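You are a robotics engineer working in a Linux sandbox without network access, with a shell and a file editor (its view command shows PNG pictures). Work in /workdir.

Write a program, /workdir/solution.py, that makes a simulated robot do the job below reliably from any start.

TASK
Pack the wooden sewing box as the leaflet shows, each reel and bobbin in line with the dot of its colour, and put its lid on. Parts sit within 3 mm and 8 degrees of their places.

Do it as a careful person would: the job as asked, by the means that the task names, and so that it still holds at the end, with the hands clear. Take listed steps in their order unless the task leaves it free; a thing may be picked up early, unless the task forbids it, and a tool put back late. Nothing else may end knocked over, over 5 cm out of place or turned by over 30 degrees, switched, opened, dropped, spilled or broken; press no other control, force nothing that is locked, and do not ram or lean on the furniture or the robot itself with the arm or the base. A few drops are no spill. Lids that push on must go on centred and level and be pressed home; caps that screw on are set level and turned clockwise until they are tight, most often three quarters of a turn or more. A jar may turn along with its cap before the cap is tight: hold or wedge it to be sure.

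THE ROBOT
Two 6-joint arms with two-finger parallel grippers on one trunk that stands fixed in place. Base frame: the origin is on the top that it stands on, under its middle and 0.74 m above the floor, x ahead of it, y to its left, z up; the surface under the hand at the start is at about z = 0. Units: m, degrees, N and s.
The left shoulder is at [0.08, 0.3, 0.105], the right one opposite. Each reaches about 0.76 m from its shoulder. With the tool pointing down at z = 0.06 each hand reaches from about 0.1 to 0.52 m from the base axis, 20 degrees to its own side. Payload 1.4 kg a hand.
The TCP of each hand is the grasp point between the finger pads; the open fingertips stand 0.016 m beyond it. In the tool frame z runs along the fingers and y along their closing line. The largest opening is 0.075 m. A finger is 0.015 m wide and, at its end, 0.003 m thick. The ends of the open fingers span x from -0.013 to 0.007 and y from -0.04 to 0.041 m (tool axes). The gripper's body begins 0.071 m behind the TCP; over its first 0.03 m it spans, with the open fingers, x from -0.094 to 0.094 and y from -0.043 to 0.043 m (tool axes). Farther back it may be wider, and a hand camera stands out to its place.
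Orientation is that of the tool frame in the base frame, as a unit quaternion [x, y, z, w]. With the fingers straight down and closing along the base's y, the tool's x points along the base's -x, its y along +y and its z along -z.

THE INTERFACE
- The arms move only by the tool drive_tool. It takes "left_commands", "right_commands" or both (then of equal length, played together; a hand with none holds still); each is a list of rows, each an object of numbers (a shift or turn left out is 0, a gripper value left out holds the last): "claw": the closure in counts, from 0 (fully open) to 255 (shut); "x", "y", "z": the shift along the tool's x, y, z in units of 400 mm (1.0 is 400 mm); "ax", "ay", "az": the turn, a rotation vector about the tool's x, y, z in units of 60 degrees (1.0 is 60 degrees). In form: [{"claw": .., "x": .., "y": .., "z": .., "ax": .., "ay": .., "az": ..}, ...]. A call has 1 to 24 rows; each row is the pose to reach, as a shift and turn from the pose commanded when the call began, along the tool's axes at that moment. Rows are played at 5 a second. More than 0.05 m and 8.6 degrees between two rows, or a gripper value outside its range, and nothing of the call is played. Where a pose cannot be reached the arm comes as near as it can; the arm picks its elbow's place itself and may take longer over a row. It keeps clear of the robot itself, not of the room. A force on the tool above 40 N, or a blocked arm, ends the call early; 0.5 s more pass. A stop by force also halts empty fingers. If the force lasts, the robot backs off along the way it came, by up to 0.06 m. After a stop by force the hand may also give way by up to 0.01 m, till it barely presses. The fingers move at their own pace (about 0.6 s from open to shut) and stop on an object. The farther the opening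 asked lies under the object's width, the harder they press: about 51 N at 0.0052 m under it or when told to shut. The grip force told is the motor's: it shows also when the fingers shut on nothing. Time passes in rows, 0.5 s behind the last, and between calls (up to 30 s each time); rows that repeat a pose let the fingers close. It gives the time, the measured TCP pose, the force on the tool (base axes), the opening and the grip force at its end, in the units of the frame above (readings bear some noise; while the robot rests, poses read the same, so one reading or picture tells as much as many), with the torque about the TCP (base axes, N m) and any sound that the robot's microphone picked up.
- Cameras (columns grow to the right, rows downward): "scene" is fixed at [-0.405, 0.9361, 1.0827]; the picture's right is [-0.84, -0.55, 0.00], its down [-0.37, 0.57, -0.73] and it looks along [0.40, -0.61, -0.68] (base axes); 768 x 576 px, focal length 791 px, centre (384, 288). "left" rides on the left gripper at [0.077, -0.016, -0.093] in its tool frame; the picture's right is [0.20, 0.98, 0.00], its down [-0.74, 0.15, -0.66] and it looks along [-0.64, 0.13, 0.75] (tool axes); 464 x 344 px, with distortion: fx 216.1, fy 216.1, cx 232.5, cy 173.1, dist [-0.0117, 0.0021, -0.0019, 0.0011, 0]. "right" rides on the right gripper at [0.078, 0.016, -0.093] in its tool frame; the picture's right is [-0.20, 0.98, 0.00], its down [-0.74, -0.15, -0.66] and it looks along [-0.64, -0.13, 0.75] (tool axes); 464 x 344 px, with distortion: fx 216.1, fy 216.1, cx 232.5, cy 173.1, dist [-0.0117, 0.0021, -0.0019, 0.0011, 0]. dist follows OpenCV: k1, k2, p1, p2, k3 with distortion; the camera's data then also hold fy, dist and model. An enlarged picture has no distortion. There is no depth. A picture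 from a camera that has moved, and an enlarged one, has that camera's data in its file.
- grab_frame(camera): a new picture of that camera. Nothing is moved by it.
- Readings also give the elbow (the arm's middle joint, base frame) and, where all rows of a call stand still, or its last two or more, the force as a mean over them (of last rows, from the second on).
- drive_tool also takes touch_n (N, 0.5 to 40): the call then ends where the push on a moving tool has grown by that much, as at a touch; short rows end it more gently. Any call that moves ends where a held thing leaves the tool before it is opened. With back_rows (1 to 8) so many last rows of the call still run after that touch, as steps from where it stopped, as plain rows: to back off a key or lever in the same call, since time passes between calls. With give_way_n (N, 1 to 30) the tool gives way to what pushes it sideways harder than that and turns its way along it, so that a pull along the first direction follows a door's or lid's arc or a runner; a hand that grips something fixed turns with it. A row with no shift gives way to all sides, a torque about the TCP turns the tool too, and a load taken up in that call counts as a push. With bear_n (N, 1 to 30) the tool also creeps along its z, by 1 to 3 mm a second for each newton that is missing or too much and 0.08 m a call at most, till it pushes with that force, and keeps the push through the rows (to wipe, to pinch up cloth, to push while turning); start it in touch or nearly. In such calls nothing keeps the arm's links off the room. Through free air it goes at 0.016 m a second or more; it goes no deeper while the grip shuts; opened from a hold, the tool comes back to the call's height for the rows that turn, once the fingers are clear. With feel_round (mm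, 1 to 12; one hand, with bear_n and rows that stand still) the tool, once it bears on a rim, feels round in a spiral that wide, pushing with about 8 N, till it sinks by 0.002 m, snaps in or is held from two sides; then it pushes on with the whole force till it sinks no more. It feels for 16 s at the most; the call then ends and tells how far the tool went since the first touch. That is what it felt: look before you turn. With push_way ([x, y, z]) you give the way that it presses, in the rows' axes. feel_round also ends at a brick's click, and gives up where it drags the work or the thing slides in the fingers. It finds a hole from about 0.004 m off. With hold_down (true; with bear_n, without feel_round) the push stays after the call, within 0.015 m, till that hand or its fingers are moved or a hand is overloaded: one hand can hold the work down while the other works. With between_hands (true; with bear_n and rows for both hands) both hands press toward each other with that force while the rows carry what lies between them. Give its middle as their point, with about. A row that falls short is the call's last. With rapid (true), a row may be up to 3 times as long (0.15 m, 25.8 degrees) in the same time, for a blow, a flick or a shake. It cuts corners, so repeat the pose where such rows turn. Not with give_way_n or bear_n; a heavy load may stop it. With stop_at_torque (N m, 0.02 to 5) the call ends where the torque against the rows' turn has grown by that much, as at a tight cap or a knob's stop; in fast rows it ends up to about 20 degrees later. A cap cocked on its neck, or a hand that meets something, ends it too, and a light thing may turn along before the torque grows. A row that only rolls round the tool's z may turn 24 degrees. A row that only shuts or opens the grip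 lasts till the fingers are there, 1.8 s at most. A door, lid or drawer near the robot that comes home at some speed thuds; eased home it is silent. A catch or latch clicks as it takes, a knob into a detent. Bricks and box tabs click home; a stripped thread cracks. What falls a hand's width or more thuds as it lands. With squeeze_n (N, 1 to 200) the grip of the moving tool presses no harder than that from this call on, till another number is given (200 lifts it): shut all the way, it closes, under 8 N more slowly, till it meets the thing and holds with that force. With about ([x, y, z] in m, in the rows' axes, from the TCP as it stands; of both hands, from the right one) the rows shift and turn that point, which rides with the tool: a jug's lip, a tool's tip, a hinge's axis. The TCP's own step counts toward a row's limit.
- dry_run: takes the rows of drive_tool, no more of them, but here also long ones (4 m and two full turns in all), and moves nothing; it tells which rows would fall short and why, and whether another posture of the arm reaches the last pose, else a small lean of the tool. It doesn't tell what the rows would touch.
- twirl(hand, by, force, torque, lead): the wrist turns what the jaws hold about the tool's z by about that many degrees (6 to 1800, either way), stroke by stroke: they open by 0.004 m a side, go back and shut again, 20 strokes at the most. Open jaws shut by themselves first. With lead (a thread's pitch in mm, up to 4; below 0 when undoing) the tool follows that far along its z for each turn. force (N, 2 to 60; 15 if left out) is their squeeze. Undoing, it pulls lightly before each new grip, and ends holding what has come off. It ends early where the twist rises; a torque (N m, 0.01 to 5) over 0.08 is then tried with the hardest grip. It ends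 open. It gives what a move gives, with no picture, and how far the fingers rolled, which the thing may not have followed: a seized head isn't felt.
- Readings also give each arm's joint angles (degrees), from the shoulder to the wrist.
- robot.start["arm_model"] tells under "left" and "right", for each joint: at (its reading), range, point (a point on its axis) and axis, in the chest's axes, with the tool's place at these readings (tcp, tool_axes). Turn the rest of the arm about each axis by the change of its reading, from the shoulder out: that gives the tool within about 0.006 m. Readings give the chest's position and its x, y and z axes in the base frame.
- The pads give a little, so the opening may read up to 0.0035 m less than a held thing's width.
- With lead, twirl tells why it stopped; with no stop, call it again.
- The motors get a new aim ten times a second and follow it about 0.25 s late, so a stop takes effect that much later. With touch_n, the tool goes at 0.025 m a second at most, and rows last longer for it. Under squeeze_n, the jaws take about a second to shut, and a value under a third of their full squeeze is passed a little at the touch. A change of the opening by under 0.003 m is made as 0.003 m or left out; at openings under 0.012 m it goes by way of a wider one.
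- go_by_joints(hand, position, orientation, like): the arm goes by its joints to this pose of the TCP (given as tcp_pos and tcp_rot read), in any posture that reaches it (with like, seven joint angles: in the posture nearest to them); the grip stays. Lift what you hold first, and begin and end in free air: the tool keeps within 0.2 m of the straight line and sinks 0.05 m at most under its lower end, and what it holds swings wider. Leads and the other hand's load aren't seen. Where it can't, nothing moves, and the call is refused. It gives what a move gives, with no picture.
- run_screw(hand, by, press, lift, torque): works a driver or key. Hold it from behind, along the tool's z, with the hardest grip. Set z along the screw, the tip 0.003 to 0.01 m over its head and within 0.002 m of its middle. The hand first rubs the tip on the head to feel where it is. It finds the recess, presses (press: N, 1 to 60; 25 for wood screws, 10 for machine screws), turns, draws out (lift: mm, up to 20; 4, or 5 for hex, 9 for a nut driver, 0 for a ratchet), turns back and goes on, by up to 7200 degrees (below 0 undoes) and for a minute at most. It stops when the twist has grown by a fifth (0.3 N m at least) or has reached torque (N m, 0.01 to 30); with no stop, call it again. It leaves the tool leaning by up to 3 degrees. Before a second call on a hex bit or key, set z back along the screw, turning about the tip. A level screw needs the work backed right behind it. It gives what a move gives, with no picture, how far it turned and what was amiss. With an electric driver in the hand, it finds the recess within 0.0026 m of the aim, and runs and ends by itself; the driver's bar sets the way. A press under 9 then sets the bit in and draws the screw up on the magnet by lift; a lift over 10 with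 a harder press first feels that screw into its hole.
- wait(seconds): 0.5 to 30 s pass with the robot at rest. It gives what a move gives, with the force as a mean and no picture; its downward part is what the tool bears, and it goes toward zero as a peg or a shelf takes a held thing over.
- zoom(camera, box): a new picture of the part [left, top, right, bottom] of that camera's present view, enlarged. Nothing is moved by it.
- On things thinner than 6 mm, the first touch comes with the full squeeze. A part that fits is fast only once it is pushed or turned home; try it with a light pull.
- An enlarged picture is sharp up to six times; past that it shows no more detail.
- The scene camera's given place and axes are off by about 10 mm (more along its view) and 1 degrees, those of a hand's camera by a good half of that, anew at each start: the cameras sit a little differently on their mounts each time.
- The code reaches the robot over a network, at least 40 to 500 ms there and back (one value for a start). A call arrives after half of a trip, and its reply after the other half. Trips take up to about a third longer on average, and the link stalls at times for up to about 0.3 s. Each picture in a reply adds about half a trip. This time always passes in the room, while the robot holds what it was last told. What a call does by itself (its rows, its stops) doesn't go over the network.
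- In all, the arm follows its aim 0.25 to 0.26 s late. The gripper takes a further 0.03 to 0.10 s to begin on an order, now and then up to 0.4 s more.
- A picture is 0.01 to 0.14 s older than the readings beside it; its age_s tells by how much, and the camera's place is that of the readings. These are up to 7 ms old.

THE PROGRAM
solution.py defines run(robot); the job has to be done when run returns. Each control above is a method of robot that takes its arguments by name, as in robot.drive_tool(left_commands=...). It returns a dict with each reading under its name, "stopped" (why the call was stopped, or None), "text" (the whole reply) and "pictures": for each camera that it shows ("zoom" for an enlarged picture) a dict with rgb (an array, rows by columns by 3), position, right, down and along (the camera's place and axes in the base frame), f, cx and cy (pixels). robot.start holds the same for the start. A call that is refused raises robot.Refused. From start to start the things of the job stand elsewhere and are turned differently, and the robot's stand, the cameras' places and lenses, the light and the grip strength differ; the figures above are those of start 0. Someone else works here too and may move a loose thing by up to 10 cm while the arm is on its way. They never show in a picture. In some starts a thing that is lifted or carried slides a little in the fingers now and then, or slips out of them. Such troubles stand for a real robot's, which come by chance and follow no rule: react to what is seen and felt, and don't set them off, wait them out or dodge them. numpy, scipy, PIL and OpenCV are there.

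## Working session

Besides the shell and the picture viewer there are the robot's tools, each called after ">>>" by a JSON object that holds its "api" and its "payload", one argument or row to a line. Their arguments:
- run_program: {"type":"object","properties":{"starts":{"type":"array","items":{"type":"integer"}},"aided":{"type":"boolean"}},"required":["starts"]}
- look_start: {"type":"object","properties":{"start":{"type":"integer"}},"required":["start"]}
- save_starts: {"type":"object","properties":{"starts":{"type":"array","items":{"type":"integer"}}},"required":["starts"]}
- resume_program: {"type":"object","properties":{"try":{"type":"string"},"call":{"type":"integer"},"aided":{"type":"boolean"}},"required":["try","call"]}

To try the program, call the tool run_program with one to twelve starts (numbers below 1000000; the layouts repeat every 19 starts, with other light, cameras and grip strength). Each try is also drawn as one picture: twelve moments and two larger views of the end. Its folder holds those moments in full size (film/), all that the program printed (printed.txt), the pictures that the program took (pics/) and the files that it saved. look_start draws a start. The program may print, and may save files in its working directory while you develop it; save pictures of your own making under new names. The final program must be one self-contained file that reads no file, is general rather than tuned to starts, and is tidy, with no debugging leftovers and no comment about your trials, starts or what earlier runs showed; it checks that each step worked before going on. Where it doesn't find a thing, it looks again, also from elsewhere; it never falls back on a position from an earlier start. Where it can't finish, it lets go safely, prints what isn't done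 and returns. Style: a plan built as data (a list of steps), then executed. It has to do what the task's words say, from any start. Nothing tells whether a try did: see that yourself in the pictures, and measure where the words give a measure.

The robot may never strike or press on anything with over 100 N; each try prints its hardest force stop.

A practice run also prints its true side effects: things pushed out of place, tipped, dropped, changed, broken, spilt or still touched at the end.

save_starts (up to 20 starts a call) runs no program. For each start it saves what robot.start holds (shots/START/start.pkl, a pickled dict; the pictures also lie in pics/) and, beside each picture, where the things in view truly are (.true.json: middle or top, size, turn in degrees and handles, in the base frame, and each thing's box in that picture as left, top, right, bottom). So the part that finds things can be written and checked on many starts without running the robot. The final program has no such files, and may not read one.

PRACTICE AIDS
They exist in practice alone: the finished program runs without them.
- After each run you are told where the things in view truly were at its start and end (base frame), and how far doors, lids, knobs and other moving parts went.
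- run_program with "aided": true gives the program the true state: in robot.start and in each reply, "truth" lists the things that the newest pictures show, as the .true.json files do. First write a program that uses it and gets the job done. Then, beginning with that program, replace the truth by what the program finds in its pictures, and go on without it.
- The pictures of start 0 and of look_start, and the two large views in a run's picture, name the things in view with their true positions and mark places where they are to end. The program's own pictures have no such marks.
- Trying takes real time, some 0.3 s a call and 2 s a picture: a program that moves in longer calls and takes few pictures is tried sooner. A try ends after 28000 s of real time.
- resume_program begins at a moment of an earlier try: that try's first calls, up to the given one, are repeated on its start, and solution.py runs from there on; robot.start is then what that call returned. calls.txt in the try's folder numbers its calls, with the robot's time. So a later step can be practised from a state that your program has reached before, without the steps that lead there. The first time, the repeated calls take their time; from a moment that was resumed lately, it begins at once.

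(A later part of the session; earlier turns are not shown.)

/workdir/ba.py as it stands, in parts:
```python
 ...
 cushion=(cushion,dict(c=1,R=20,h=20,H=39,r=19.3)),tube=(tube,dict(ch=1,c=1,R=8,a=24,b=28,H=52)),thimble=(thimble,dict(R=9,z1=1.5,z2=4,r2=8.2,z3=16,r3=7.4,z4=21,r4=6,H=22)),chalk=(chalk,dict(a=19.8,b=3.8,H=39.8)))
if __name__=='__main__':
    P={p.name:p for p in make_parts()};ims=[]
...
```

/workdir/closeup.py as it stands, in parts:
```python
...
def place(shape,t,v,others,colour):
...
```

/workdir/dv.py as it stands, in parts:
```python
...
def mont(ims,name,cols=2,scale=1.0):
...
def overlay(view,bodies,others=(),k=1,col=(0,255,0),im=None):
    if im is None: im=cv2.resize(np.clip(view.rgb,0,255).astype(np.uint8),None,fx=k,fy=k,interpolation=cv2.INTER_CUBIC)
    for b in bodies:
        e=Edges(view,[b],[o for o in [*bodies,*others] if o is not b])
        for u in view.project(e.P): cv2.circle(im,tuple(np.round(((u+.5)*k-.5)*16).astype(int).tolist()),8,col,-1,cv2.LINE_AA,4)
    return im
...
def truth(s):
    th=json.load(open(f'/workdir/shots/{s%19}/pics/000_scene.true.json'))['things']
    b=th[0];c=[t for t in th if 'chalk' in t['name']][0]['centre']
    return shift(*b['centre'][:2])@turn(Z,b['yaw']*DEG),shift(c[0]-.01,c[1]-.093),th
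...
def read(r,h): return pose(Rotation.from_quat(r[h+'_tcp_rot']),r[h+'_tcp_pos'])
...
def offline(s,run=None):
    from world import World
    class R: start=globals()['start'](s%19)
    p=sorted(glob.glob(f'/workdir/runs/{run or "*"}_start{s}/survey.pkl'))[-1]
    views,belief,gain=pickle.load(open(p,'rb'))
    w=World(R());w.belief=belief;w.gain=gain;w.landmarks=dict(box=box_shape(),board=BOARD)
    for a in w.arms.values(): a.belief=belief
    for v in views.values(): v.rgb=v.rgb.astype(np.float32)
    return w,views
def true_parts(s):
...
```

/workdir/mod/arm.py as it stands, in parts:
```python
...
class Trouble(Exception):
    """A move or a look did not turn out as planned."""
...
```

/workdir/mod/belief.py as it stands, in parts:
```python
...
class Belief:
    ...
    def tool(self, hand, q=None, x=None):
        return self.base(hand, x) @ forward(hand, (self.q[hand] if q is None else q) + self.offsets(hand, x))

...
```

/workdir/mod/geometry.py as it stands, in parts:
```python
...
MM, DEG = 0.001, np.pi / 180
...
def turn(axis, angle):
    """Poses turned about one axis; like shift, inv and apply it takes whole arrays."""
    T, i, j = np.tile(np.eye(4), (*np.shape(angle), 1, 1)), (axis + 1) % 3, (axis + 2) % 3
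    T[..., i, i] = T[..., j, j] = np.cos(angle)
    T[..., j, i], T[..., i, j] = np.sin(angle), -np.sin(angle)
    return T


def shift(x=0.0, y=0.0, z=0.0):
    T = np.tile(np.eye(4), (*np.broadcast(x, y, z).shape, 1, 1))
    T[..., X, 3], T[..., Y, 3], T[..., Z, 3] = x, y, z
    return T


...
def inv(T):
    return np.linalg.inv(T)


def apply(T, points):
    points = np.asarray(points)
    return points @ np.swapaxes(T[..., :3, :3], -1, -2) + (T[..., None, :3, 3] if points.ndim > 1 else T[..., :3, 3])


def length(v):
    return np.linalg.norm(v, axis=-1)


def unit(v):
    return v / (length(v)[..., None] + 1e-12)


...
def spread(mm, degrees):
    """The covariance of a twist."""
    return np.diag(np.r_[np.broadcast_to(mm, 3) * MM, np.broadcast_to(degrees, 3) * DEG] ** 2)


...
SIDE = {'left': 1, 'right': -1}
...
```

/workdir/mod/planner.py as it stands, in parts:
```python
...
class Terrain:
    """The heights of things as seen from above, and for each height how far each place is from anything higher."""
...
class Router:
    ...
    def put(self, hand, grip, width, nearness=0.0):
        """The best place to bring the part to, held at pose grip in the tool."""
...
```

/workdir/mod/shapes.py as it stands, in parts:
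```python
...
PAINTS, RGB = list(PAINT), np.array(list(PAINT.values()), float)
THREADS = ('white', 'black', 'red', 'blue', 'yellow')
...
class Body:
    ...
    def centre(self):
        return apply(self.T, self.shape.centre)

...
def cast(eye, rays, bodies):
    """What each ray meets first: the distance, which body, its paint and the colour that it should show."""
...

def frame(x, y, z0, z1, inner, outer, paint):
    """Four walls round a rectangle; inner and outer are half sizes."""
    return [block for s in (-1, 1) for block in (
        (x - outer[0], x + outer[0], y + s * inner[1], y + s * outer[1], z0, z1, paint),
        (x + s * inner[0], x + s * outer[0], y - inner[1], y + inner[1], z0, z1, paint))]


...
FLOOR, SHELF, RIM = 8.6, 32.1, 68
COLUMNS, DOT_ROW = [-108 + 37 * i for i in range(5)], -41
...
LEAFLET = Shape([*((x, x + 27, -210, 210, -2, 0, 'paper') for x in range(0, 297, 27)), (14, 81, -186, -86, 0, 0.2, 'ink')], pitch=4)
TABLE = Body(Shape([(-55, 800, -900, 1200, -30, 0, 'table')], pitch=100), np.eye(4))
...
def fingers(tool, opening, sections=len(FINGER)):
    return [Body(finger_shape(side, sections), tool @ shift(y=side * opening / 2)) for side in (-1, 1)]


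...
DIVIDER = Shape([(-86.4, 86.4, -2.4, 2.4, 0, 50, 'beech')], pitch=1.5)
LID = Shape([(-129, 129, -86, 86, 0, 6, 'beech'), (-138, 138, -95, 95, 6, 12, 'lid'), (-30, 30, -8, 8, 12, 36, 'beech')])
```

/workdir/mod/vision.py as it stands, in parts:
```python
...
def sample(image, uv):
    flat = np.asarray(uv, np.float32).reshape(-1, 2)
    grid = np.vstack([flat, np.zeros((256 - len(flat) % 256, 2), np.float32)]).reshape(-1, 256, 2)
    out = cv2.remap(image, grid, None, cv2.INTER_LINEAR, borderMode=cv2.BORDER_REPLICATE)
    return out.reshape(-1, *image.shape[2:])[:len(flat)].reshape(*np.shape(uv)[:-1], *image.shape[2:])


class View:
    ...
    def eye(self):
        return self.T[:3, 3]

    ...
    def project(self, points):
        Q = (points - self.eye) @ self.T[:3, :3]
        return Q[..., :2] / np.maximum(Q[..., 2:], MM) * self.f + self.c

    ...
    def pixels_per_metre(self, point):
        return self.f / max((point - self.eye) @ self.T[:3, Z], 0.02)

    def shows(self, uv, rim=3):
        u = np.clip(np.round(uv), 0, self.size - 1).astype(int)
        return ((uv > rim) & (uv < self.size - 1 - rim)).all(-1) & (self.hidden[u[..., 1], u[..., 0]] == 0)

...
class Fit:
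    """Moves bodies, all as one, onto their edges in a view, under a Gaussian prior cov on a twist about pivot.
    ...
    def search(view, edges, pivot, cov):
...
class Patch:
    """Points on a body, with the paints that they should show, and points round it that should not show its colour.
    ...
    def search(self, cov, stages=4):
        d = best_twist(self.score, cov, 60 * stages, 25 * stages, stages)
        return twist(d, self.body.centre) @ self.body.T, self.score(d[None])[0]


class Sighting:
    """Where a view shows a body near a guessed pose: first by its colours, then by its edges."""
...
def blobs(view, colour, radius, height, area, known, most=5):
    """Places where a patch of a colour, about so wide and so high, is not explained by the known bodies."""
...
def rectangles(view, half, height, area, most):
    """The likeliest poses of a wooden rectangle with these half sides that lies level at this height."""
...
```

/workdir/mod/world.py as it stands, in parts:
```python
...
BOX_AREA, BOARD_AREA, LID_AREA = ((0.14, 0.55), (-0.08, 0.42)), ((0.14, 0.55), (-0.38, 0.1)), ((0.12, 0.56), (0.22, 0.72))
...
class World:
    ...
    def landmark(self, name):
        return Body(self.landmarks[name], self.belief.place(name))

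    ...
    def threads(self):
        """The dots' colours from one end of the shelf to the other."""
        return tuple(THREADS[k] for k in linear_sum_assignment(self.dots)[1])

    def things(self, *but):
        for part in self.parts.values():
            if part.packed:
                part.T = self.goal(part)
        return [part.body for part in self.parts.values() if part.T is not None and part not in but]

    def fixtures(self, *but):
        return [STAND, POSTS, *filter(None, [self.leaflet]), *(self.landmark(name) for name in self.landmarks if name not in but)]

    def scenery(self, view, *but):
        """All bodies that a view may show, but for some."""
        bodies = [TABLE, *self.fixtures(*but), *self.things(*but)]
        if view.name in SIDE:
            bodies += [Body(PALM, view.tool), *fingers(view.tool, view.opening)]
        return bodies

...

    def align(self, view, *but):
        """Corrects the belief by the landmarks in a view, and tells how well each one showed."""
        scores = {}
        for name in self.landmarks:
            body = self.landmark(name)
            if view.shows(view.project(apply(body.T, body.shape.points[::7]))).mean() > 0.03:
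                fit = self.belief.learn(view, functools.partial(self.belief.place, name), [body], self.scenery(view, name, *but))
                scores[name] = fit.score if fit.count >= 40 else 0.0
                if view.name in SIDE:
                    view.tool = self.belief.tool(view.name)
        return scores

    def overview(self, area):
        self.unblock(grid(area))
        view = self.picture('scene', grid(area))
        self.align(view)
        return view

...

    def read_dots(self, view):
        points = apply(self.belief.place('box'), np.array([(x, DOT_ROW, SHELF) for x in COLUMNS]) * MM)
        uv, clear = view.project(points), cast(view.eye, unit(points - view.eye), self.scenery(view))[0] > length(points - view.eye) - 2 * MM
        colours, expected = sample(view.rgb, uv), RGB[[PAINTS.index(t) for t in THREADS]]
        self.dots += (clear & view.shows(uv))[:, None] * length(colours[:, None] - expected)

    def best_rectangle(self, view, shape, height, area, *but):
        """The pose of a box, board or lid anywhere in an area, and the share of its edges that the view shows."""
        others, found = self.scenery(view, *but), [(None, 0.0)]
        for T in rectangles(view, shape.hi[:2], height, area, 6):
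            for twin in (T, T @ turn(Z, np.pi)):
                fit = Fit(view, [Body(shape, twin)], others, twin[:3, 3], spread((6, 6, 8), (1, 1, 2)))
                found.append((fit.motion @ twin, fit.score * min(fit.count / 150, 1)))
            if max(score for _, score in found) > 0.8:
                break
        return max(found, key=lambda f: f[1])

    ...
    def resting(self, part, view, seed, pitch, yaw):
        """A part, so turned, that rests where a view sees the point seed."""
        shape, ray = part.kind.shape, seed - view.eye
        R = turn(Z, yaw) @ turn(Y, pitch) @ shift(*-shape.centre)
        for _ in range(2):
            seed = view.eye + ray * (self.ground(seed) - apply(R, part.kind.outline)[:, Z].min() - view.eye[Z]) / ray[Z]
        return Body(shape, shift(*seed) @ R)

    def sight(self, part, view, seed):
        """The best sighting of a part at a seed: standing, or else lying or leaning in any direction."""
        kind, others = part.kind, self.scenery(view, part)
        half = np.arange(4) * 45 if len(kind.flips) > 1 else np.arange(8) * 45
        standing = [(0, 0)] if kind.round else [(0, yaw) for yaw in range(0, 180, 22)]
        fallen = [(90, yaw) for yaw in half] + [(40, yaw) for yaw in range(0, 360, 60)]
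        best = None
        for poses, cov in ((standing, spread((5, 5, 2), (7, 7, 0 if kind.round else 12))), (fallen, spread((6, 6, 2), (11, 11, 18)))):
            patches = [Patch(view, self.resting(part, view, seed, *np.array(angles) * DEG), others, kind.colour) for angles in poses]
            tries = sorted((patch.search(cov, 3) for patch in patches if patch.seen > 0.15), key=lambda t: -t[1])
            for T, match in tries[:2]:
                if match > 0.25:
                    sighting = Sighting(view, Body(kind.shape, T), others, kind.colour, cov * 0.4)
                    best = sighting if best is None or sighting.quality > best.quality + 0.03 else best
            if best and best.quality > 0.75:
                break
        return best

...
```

View /workdir/v/a.png

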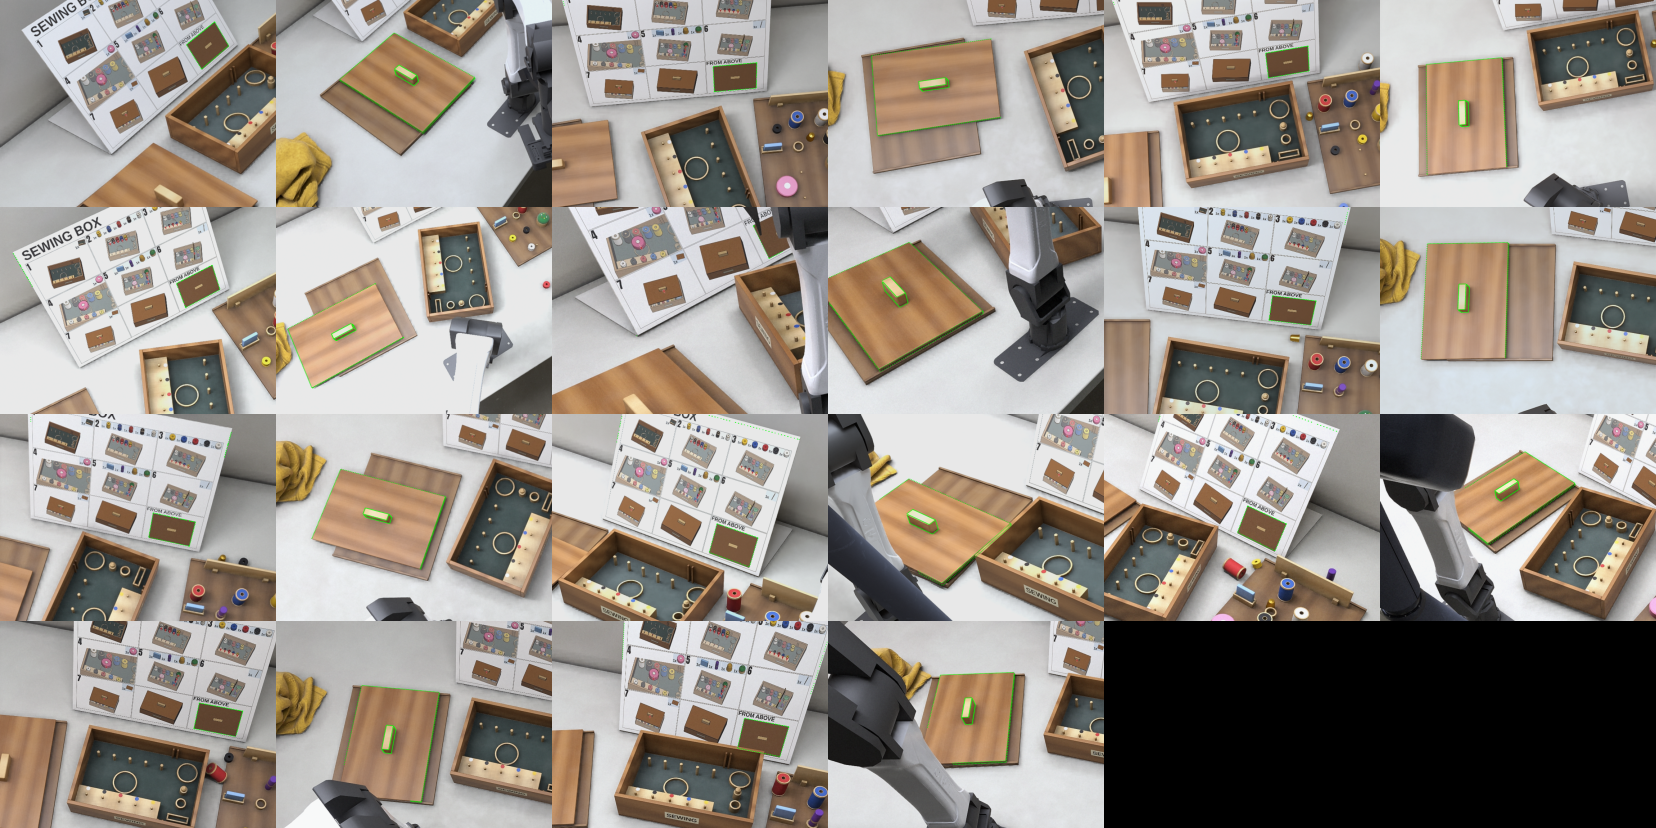

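```bash
cd /workdir && python - <<'E'
p='mod/world.py';s=open(p).read()
s=s[:s.index('    def read_dots(self, view):')].rstrip()+'\n'
s=s.replace('''    def align(self, view, *but):
        """Corrects the belief by the landmarks in a view, and tells how well each one showed."""
        scores = {}
''','''    def align(self, view, *but):
        """Corrects the belief by the landmarks in a view, and tells how well each one showed."""
        scores, board = {}, self.belief.place('board') if 'board' in self.landmarks else None
''').replace('''                    view.tool = self.belief.tool(view.name)
        return scores''','''                    view.tool = self.belief.tool(view.name)
        if board is not None:
            for thing in (*self.parts.values(), self.leaflet):
                if thing and thing.T is not None:
                    thing.T = self.belief.place('board') @ inv(board) @ thing.T
        return scores''')
open(p,'w').write(s)
E
cat > mod/search.py <<'E'
from world import *

# ---------------------------------------------------------------- finding things

SURE, LIKELY = 0.7, 0.55
ANYWHERE = ((-0.03, 0.6), (-0.42, 0.45))


class Finder(World):
    """Finds the box, the board, the leaflet and the parts, wherever they are."""

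    def best_rectangle(self, view, shape, height, area, *but):
        """The pose of a box, board or lid anywhere in an area, and the share of its edges that the view shows."""
        others, found = self.scenery(view, *but), [(None, 0.0)]
        for T in rectangles(view, shape.hi[:2], height, area, 7):
            for twin in (T, T @ turn(Z, np.pi))[:1 + (shape is not LID)]:
                for cov in (spread((7, 7, 4), (0.6, 0.6, 2)), spread(4, 0.7)):
                    fit = Fit(view, [Body(shape, twin)], others, twin[:3, 3], cov)
                    twin = fit.motion @ twin
                    if fit.score < 0.25:
                        break
                found.append((twin, fit.score * min(fit.count / 150, 1)))
            if max(score for _, score in found) > 0.62:
                break
        return max(found, key=lambda f: f[1])

    def find_rectangle(self, shape, height, area, *but):
        for widen in (0, 0.05, 0.12):
            wider = tuple((lo - widen, hi + widen) for lo, hi in area)
            view = self.overview(wider, *but)
            T, score = self.best_rectangle(view, shape, height, wider, *but)
            if score > 0.45:
                return T, view
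        raise Trouble('the box, its lid or the board is not to be seen')

    def find_landmark(self, name, shape, height, area):
        T, view = self.find_rectangle(shape, height, area, name)
        self.landmarks[name] = shape
        self.belief.put(name, shift(*T[:2, 3]) @ turn(Z, np.arctan2(T[Y, X], T[X, X])), spread((8, 8, 0), (0, 0, 1.5)))
        self.align(view)
        return view

    def find_leaflet(self):
        """The leaflet stands behind the board and the box, leaning back."""
        board = self.belief.place('board')
        view = self.overview(((board[X, 3] + 0.14, board[X, 3] + 0.34), (board[Y, 3] + 0.03, board[Y, 3] + 0.56)))
        guesses = board @ shift(0.165, np.array([0.3, 0.25, 0.35, 0.2, 0.4]), 0.002) @ turn(Y, -58 * DEG)
        fits = [(Fit(view, [Body(LEAFLET, T)], self.scenery(view), T[:3, 3], spread((8, 18, 0.5), (0.1, 1, 2))), T) for T in guesses]
        fit, T = max(fits, key=lambda f: f[0].score)
        self.leaflet = Body(LEAFLET, fit.motion @ T if fit.score > 0.5 else guesses[0])

    def read_dots(self, view):
        points = apply(self.belief.place('box'), np.array([(x, DOT_ROW, SHELF) for x in COLUMNS]) * MM)
        uv, clear = view.project(points), cast(view.eye, unit(points - view.eye), self.scenery(view))[0] > length(points - view.eye) - 2 * MM
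        colours, expected = sample(view.rgb, uv), RGB[[PAINTS.index(t) for t in THREADS]]
        self.dots += (clear & view.shows(uv))[:, None] * length(colours[:, None] - expected)

    def ground(self, point):
        """The height of the table, board, floor, shelf or lid under a point."""
        tops = [0.0]
        for body in (*map(self.landmark, self.landmarks), *(b for b in self.things() if b.shape is LID)):
            blocks, p = body.shape.blocks, apply(inv(body.T), point)[:2]
            wide = (np.ptp(blocks[:, :2], axis=2) > 0.04) & (blocks[:, :2, 0] < p) & (p < blocks[:, :2, 1])
            tops += list(blocks[wide.all(1), Z, 1] + body.T[Z, 3])
        return max(tops)

    def resting(self, part, view, seed, pitch, yaw):
        """A part, so turned, that rests where a view sees the point seed."""
        shape, ray = part.kind.shape, seed - view.eye
        R = turn(Z, yaw) @ turn(Y, pitch) @ shift(*-shape.centre)
        for _ in range(2):
            seed = view.eye + ray * (self.ground(seed) - apply(R, part.kind.outline)[:, Z].min() - view.eye[Z]) / ray[Z]
        return Body(shape, shift(*seed) @ R)

    def sight(self, part, view, seed):
        """The best sighting of a part at a seed: standing, or else lying or leaning in any direction."""
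        kind, others, best = part.kind, self.scenery(view, part), None
        standing = [(0, yaw) for yaw in range(0, 1 if kind.round else 180, 20)]
        fallen = [*((90, yaw) for yaw in range(0, 180 if len(kind.flips) > 1 else 360, 45)), *((35, yaw) for yaw in range(0, 360, 60))]
        for poses, cov in ((standing, spread((5, 5, 0.7), (5, 5, 0 if kind.round else 10))), (fallen, spread((6, 6, 1.2), (10, 10, 18)))):
            patches = [Patch(view, self.resting(part, view, seed, *np.array(angles) * DEG), others, kind.colour) for angles in poses]
            for T, match in sorted((patch.search(cov, 3) for patch in patches if patch.seen > 0.15), key=lambda t: -t[1])[:2]:
                if match > 0.25:
                    sighting = Sighting(view, Body(kind.shape, T), others, kind.colour, cov * 0.4)
                    best = sighting if best is None or sighting.quality > best.quality + 0.03 else best
            if best and best.quality > 0.8:
                break
        return best

    def confirm(self, part, T, views):
        """A part's pose as all views that show it there have it, and how well they agree with it."""
        shape, cov, votes = part.kind.shape, spread((4, 4, 1), (6, 6, 6)), []
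        for view in views:
            others = self.scenery(view, part)
            if view.shows(view.project(apply(T, shape.corners))).any() and Patch(view, Body(shape, T), others, part.kind.colour).seen > 0.3:
                sighting = Sighting(view, Body(shape, T), others, part.kind.colour, cov)
                votes.append(((sighting.match + sighting.score) / 2, sighting.seen * min(view.pixels_per_metre(T[:3, 3]) * MM, 1.5)))
                if votes[-1][0] > LIKELY:
                    T, cov = sighting.T, sighting.cov + spread((1.5, 1.5, 0.5), 2)
        quality, weight = np.array([(0.3, 0.25), *votes]).T
        inside = Terrain.buried(apply(T, part.kind.outline), [*self.fixtures(), *self.things(part)])
        return T, quality @ weight / weight.sum() - inside

    def candidates(self, part, views, area):
        shape, board = part.kind.shape, self.belief.place('board')
        if shape is DIVIDER:
            yield board @ shift(0.122, 0, 0.006) @ turn(Z, 90 * DEG)
        for view in views:
            known = [*self.things(part), self.leaflet, *(fingers(view.tool, view.opening) if view.name in SIDE else [])]
            for seed in blobs(view, part.kind.colour, min(shape.hi[X], 0.02), shape.centre[Z] + 5 * MM, area, known, 3):
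                sighting = self.sight(part, view, seed)
                if sighting and sighting.quality > 0.45:
                    yield sighting.T

    def find(self, part, views, area, least):
        best = None, least
        for T in self.candidates(part, views, area):
            best = max(best, self.confirm(part, T, views), key=lambda b: b[1])
            if best[1] > SURE:
                break
        part.T, part.quality = best
        return part.T is not None
E
python - <<'E'
p='/workdir/mod/world.py';s=open(p).read()
s=s.replace('''    def overview(self, area):''','''    def overview(self, area, *but):''').replace('''        self.align(view)
        return view''','''        self.align(view, *but)
        return view''').replace('''        for name in self.landmarks:
            body = self.landmark(name)''','''        for name in [name for name in self.landmarks if name not in but]:
            body = self.landmark(name)''')
open(p,'w').write(s)
p='/workdir/mod/search.py';s=open(p).read()
s=s.replace("Terrain.buried(","buried(")
open(p,'w').write(s)
p='/workdir/mod/shapes.py';s=open(p).read()
s=s.replace('''def frame(x, y''','''def buried(points, bodies, slack=2 * MM):
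    """The share of some points that lie well inside other bodies."""
    inside = np.zeros(len(points), bool)
    for body in bodies:
        P, (x, y, z0, z1, r0, r1, _) = apply(inv(body.T), points)[:, None], body.shape.rounds.T
        inside |= ((P > body.shape.blocks[..., 0] + slack) & (P < body.shape.blocks[..., 1] - slack)).all(2).any(1)
        inside |= ((np.hypot(P[..., X] - x, P[..., Y] - y) < np.minimum(r0, r1) - slack) & (P[..., Z] > z0 + slack) & (P[..., Z] < z1 - slack)).any(1)
    return inside.mean()


def frame(x, y''')
open(p,'w').write(s)
E
sed -i 's/from world import World/from search import Finder as World/' dv.py
cat > evalfind.py <<'E'
from dv import *
from search import *
def ev(s,show=False):
    w,V=offline(s);TP=true_parts(s);t0=time.time();Tb,Tp,_=truth(s);G=w.belief.place('board')@inv(Tp)
    w.overview=lambda *a:V['leaf'];w.find_leaflet()
    w.parts['lid'].T=w.best_rectangle(V['lid'],LID,0.018,LID_AREA)[0]
    views=[V[k] for k in V if k[-1].isdigit()]
    for v in views: w.read_dots(v)
    txt=f'{s}: '+('' if w.threads()==THREADS else str(w.threads()))
    for least in (SURE,0.45):
        for p in list(w.parts.values())[1:]:
            if p.T is None: w.find(p,views,((0.01,.57),(-.38,.13)),least)
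    for p in list(w.parts.values())[1:]:
        n=p.name[:3]+p.name.split()[-1][0];t=TP.get(p.name)
        if p.T is None: txt+=f' {n} MISSING';continue
        d=length(p.body.centre-apply(G,np.array(t['centre'])))*1000 if t else 0;tilt=np.degrees(np.arccos(abs(p.T[2,2])));dt=abs(tilt-(t['tilt'] if t else 0))
        if d>3.5 or dt>6 or p.quality<0.68: txt+=f" {n}[q{p.quality:.2f} d{d:.0f} t{tilt:.0f}/{t['tilt'] if t else '?'}]"
    print(txt,round(time.time()-t0),'s',flush=True)
    if show: mont([overlay(v,w.things(),w.fixtures()+[TABLE]) for v in views[:2]],'a');mont([overlay(v,w.things(),w.fixtures()+[TABLE]) for v in views[2:]],'b',3)
    return w,V
if __name__=='__main__':
    for s in sys.argv[1:]: ev(int(s),len(sys.argv)==2)
E
export OMP_NUM_THREADS=1; (python evalfind.py 0 1 3 4 7 8 & python evalfind.py 9 13 14 17 18; wait)
```

```text
0:  pinp[q0.63 d1 t6/0] whir[q0.53 d273 t42/0] chac[q0.70 d1 t8/0] blub MISSING blab[q0.66 d1 t4/0] whib[q0.72 d293 t42/0] 89 s
9:  pinp[q0.68 d1 t5/0] divd[q0.65 d0 t5/?] yelr[q0.68 d2 t0/0] whir[q0.70 d8 t2/0] chac[q0.70 d5 t12/0] thit[q0.49 d7 t16/0] blub[q0.76 d4 t7/0] blab[q0.75 d1 t10/0] whib[q0.71 d287 t87/0] 148 s
1:  pinp[q0.63 d6 t7/0] divd[q0.66 d0 t8/?] redr[q0.68 d2 t89/90] whir[q0.68 d5 t7/0] chac[q0.80 d6 t12/0] 97 s
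3:  pinp[q0.63 d2 t9/0] divd[q0.64 d0 t14/?] whir[q0.55 d127 t67/0] chac[q0.72 d6 t20/0] thit[q0.75 d1 t10/0] yelb[q0.68 d1 t5/0] blab[q0.71 d1 t8/0] whib[q0.85 d1 t7/0] 121 s
13:  tapm[q0.68 d2 t1/0] pinp[q0.67 d2 t11/0] divd[q0.61 d6 t14/0] whir[q0.59 d3 t7/0] chac[q0.65 d8 t18/0] thit[q0.69 d5 t13/0] yelb MISSING blub[q0.81 d1 t7/0] blab[q0.64 d3 t8/0] whib[q0.61 d276 t50/0] 169 s
14:  neet[q0.77 d11 t24/0] whir[q0.61 d1 t6/0] chac[q0.61 d7 t27/0] thit[q0.67 d2 t5/0] yelb[q0.72 d3 t35/26] whib[q0.56 d165 t59/0] 123 s
4:  pinp[q0.67 d4 t17/0] divd[q0.52 d0 t7/?] whir[q0.54 d247 t73/0] chac[q0.68 d5 t87/0] thit[q0.62 d4 t88/90] whib[q0.68 d3 t2/0] 192 s
17:  whir[q0.64 d2 t7/0] chac[q0.74 d8 t85/0] thit[q0.54 d5 t53/90] blab[q0.81 d2 t13/0] whib[q0.71 d7 t17/0] 64 s
18:  pinp[q0.67 d3 t13/0] yelr[q0.75 d5 t13/12] whir[q0.64 d2 t5/0] chac[q0.74 d7 t14/0] thit[q0.73 d10 t9/0] blub[q0.66 d6 t2/0] 72 s
Still running in the background as job /tmp/bash_jobs.1000/51a9fda56eda (pid 3248).
```

```bash
cd /workdir && kill -- -$(cat /tmp/bash_jobs.1000/51a9fda56eda/pid); sleep 1; export OMP_NUM_THREADS=1; python -m cProfile -o prof evalfind.py 17 && python -c "
import pstats;pstats.Stats('prof').sort_stats('cumtime').print_stats(38)" | cut -c1-150 | tail -42
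```

```text
17:  whir[q0.64 d2 t7/0] chac[q0.74 d8 t85/0] thit[q0.54 d5 t53/90] blab[q0.81 d2 t13/0] whib[q0.71 d7 t17/0] 57 s

   ncalls  tottime  percall  cumtime  percall filename:lineno(function)
    539/1    0.006    0.000   59.811   59.811 {built-in method builtins.exec}
        1    0.001    0.001   59.811   59.811 evalfind.py:1(<module>)
        1    0.001    0.001   59.064   59.064 evalfind.py:3(ev)
       18    0.001    0.000   56.288    3.127 /workdir/mod/search.py:115(find)
      637    0.030    0.000   39.975    0.063 /workdir/mod/vision.py:238(__init__)
     7963    3.298    0.000   35.587    0.004 /workdir/mod/shapes.py:115(cast)
    36412   18.236    0.001   29.178    0.001 /workdir/mod/shapes.py:63(hit)
       86    0.006    0.000   28.983    0.337 /workdir/mod/search.py:104(candidates)
      645    0.391    0.001   28.329    0.044 /workdir/mod/vision.py:160(__init__)
      107    0.027    0.000   27.899    0.261 /workdir/mod/search.py:75(sight)
       68    0.019    0.000   27.304    0.402 /workdir/mod/search.py:90(confirm)
     1999    0.309    0.000   20.857    0.010 /workdir/mod/vision.py:103(__init__)
     2978    0.444    0.000   18.828    0.006 /workdir/mod/vision.py:205(__init__)
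     2280    0.828    0.000    8.286    0.004 /workdir/mod/vision.py:145(best_twist)
     1667    0.024    0.000    6.924    0.004 /workdir/mod/vision.py:230(search)
     7942    0.205    0.000    6.146    0.001 /workdir/mod/vision.py:224(score)
   699013    4.569    0.000    4.569    0.000 {method 'reduce' of 'numpy.ufunc' objects}
   279182    0.339    0.000    4.438    0.000 /workdir/mod/geometry.py:48(length)
    13026    0.019    0.000    3.420    0.000 {built-in method builtins.sorted}
     1236    0.004    0.000    3.401    0.003 /workdir/mod/search.py:82(<genexpr>)
      613    0.051    0.000    2.881    0.005 /workdir/mod/vision.py:183(search)
   208024    2.162    0.000    2.608    0.000 /workdir/mod/geometry.py:43(apply)
     3624    0.219    0.000    2.604    0.001 /workdir/mod/vision.py:129(offsets)
    37532    2.530    0.000    2.552    0.000 /workdir/mod/vision.py:73(project)
     4237    0.417    0.000    2.384    0.001 /workdir/mod/vision.py:120(response)
   135834    0.529    0.000    2.004    0.000 /workdir/mod/geometry.py:52(unit)
    37679    0.329    0.000    1.946    0.000 /workdir/mod/vision.py:36(sample)
    29405    0.702    0.000    1.929    0.000 /workdir/mod/geometry.py:60(twist)
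    48764    0.072    0.000    1.315    0.000 /workdir/mod/geometry.py:39(inv)
     3199    0.598    0.000    1.278    0.000 /workdir/mod/vision.py:192(score)
     9819    0.554    0.000    1.240    0.000 /workdir/mod/vision.py:83(shows)
       52    0.059    0.001    1.074    0.021 /workdir/mod/vision.py:247(blobs)
```

```bash
cd /workdir && export OMP_NUM_THREADS=1; python evalfind.py 0
```

```text
0:  pinp[q0.63 d1 t6/0] whir[q0.53 d273 t42/0] chac[q0.70 d1 t8/0] blub MISSING blab[q0.66 d1 t4/0] whib[q0.72 d293 t42/0] 101 s
```

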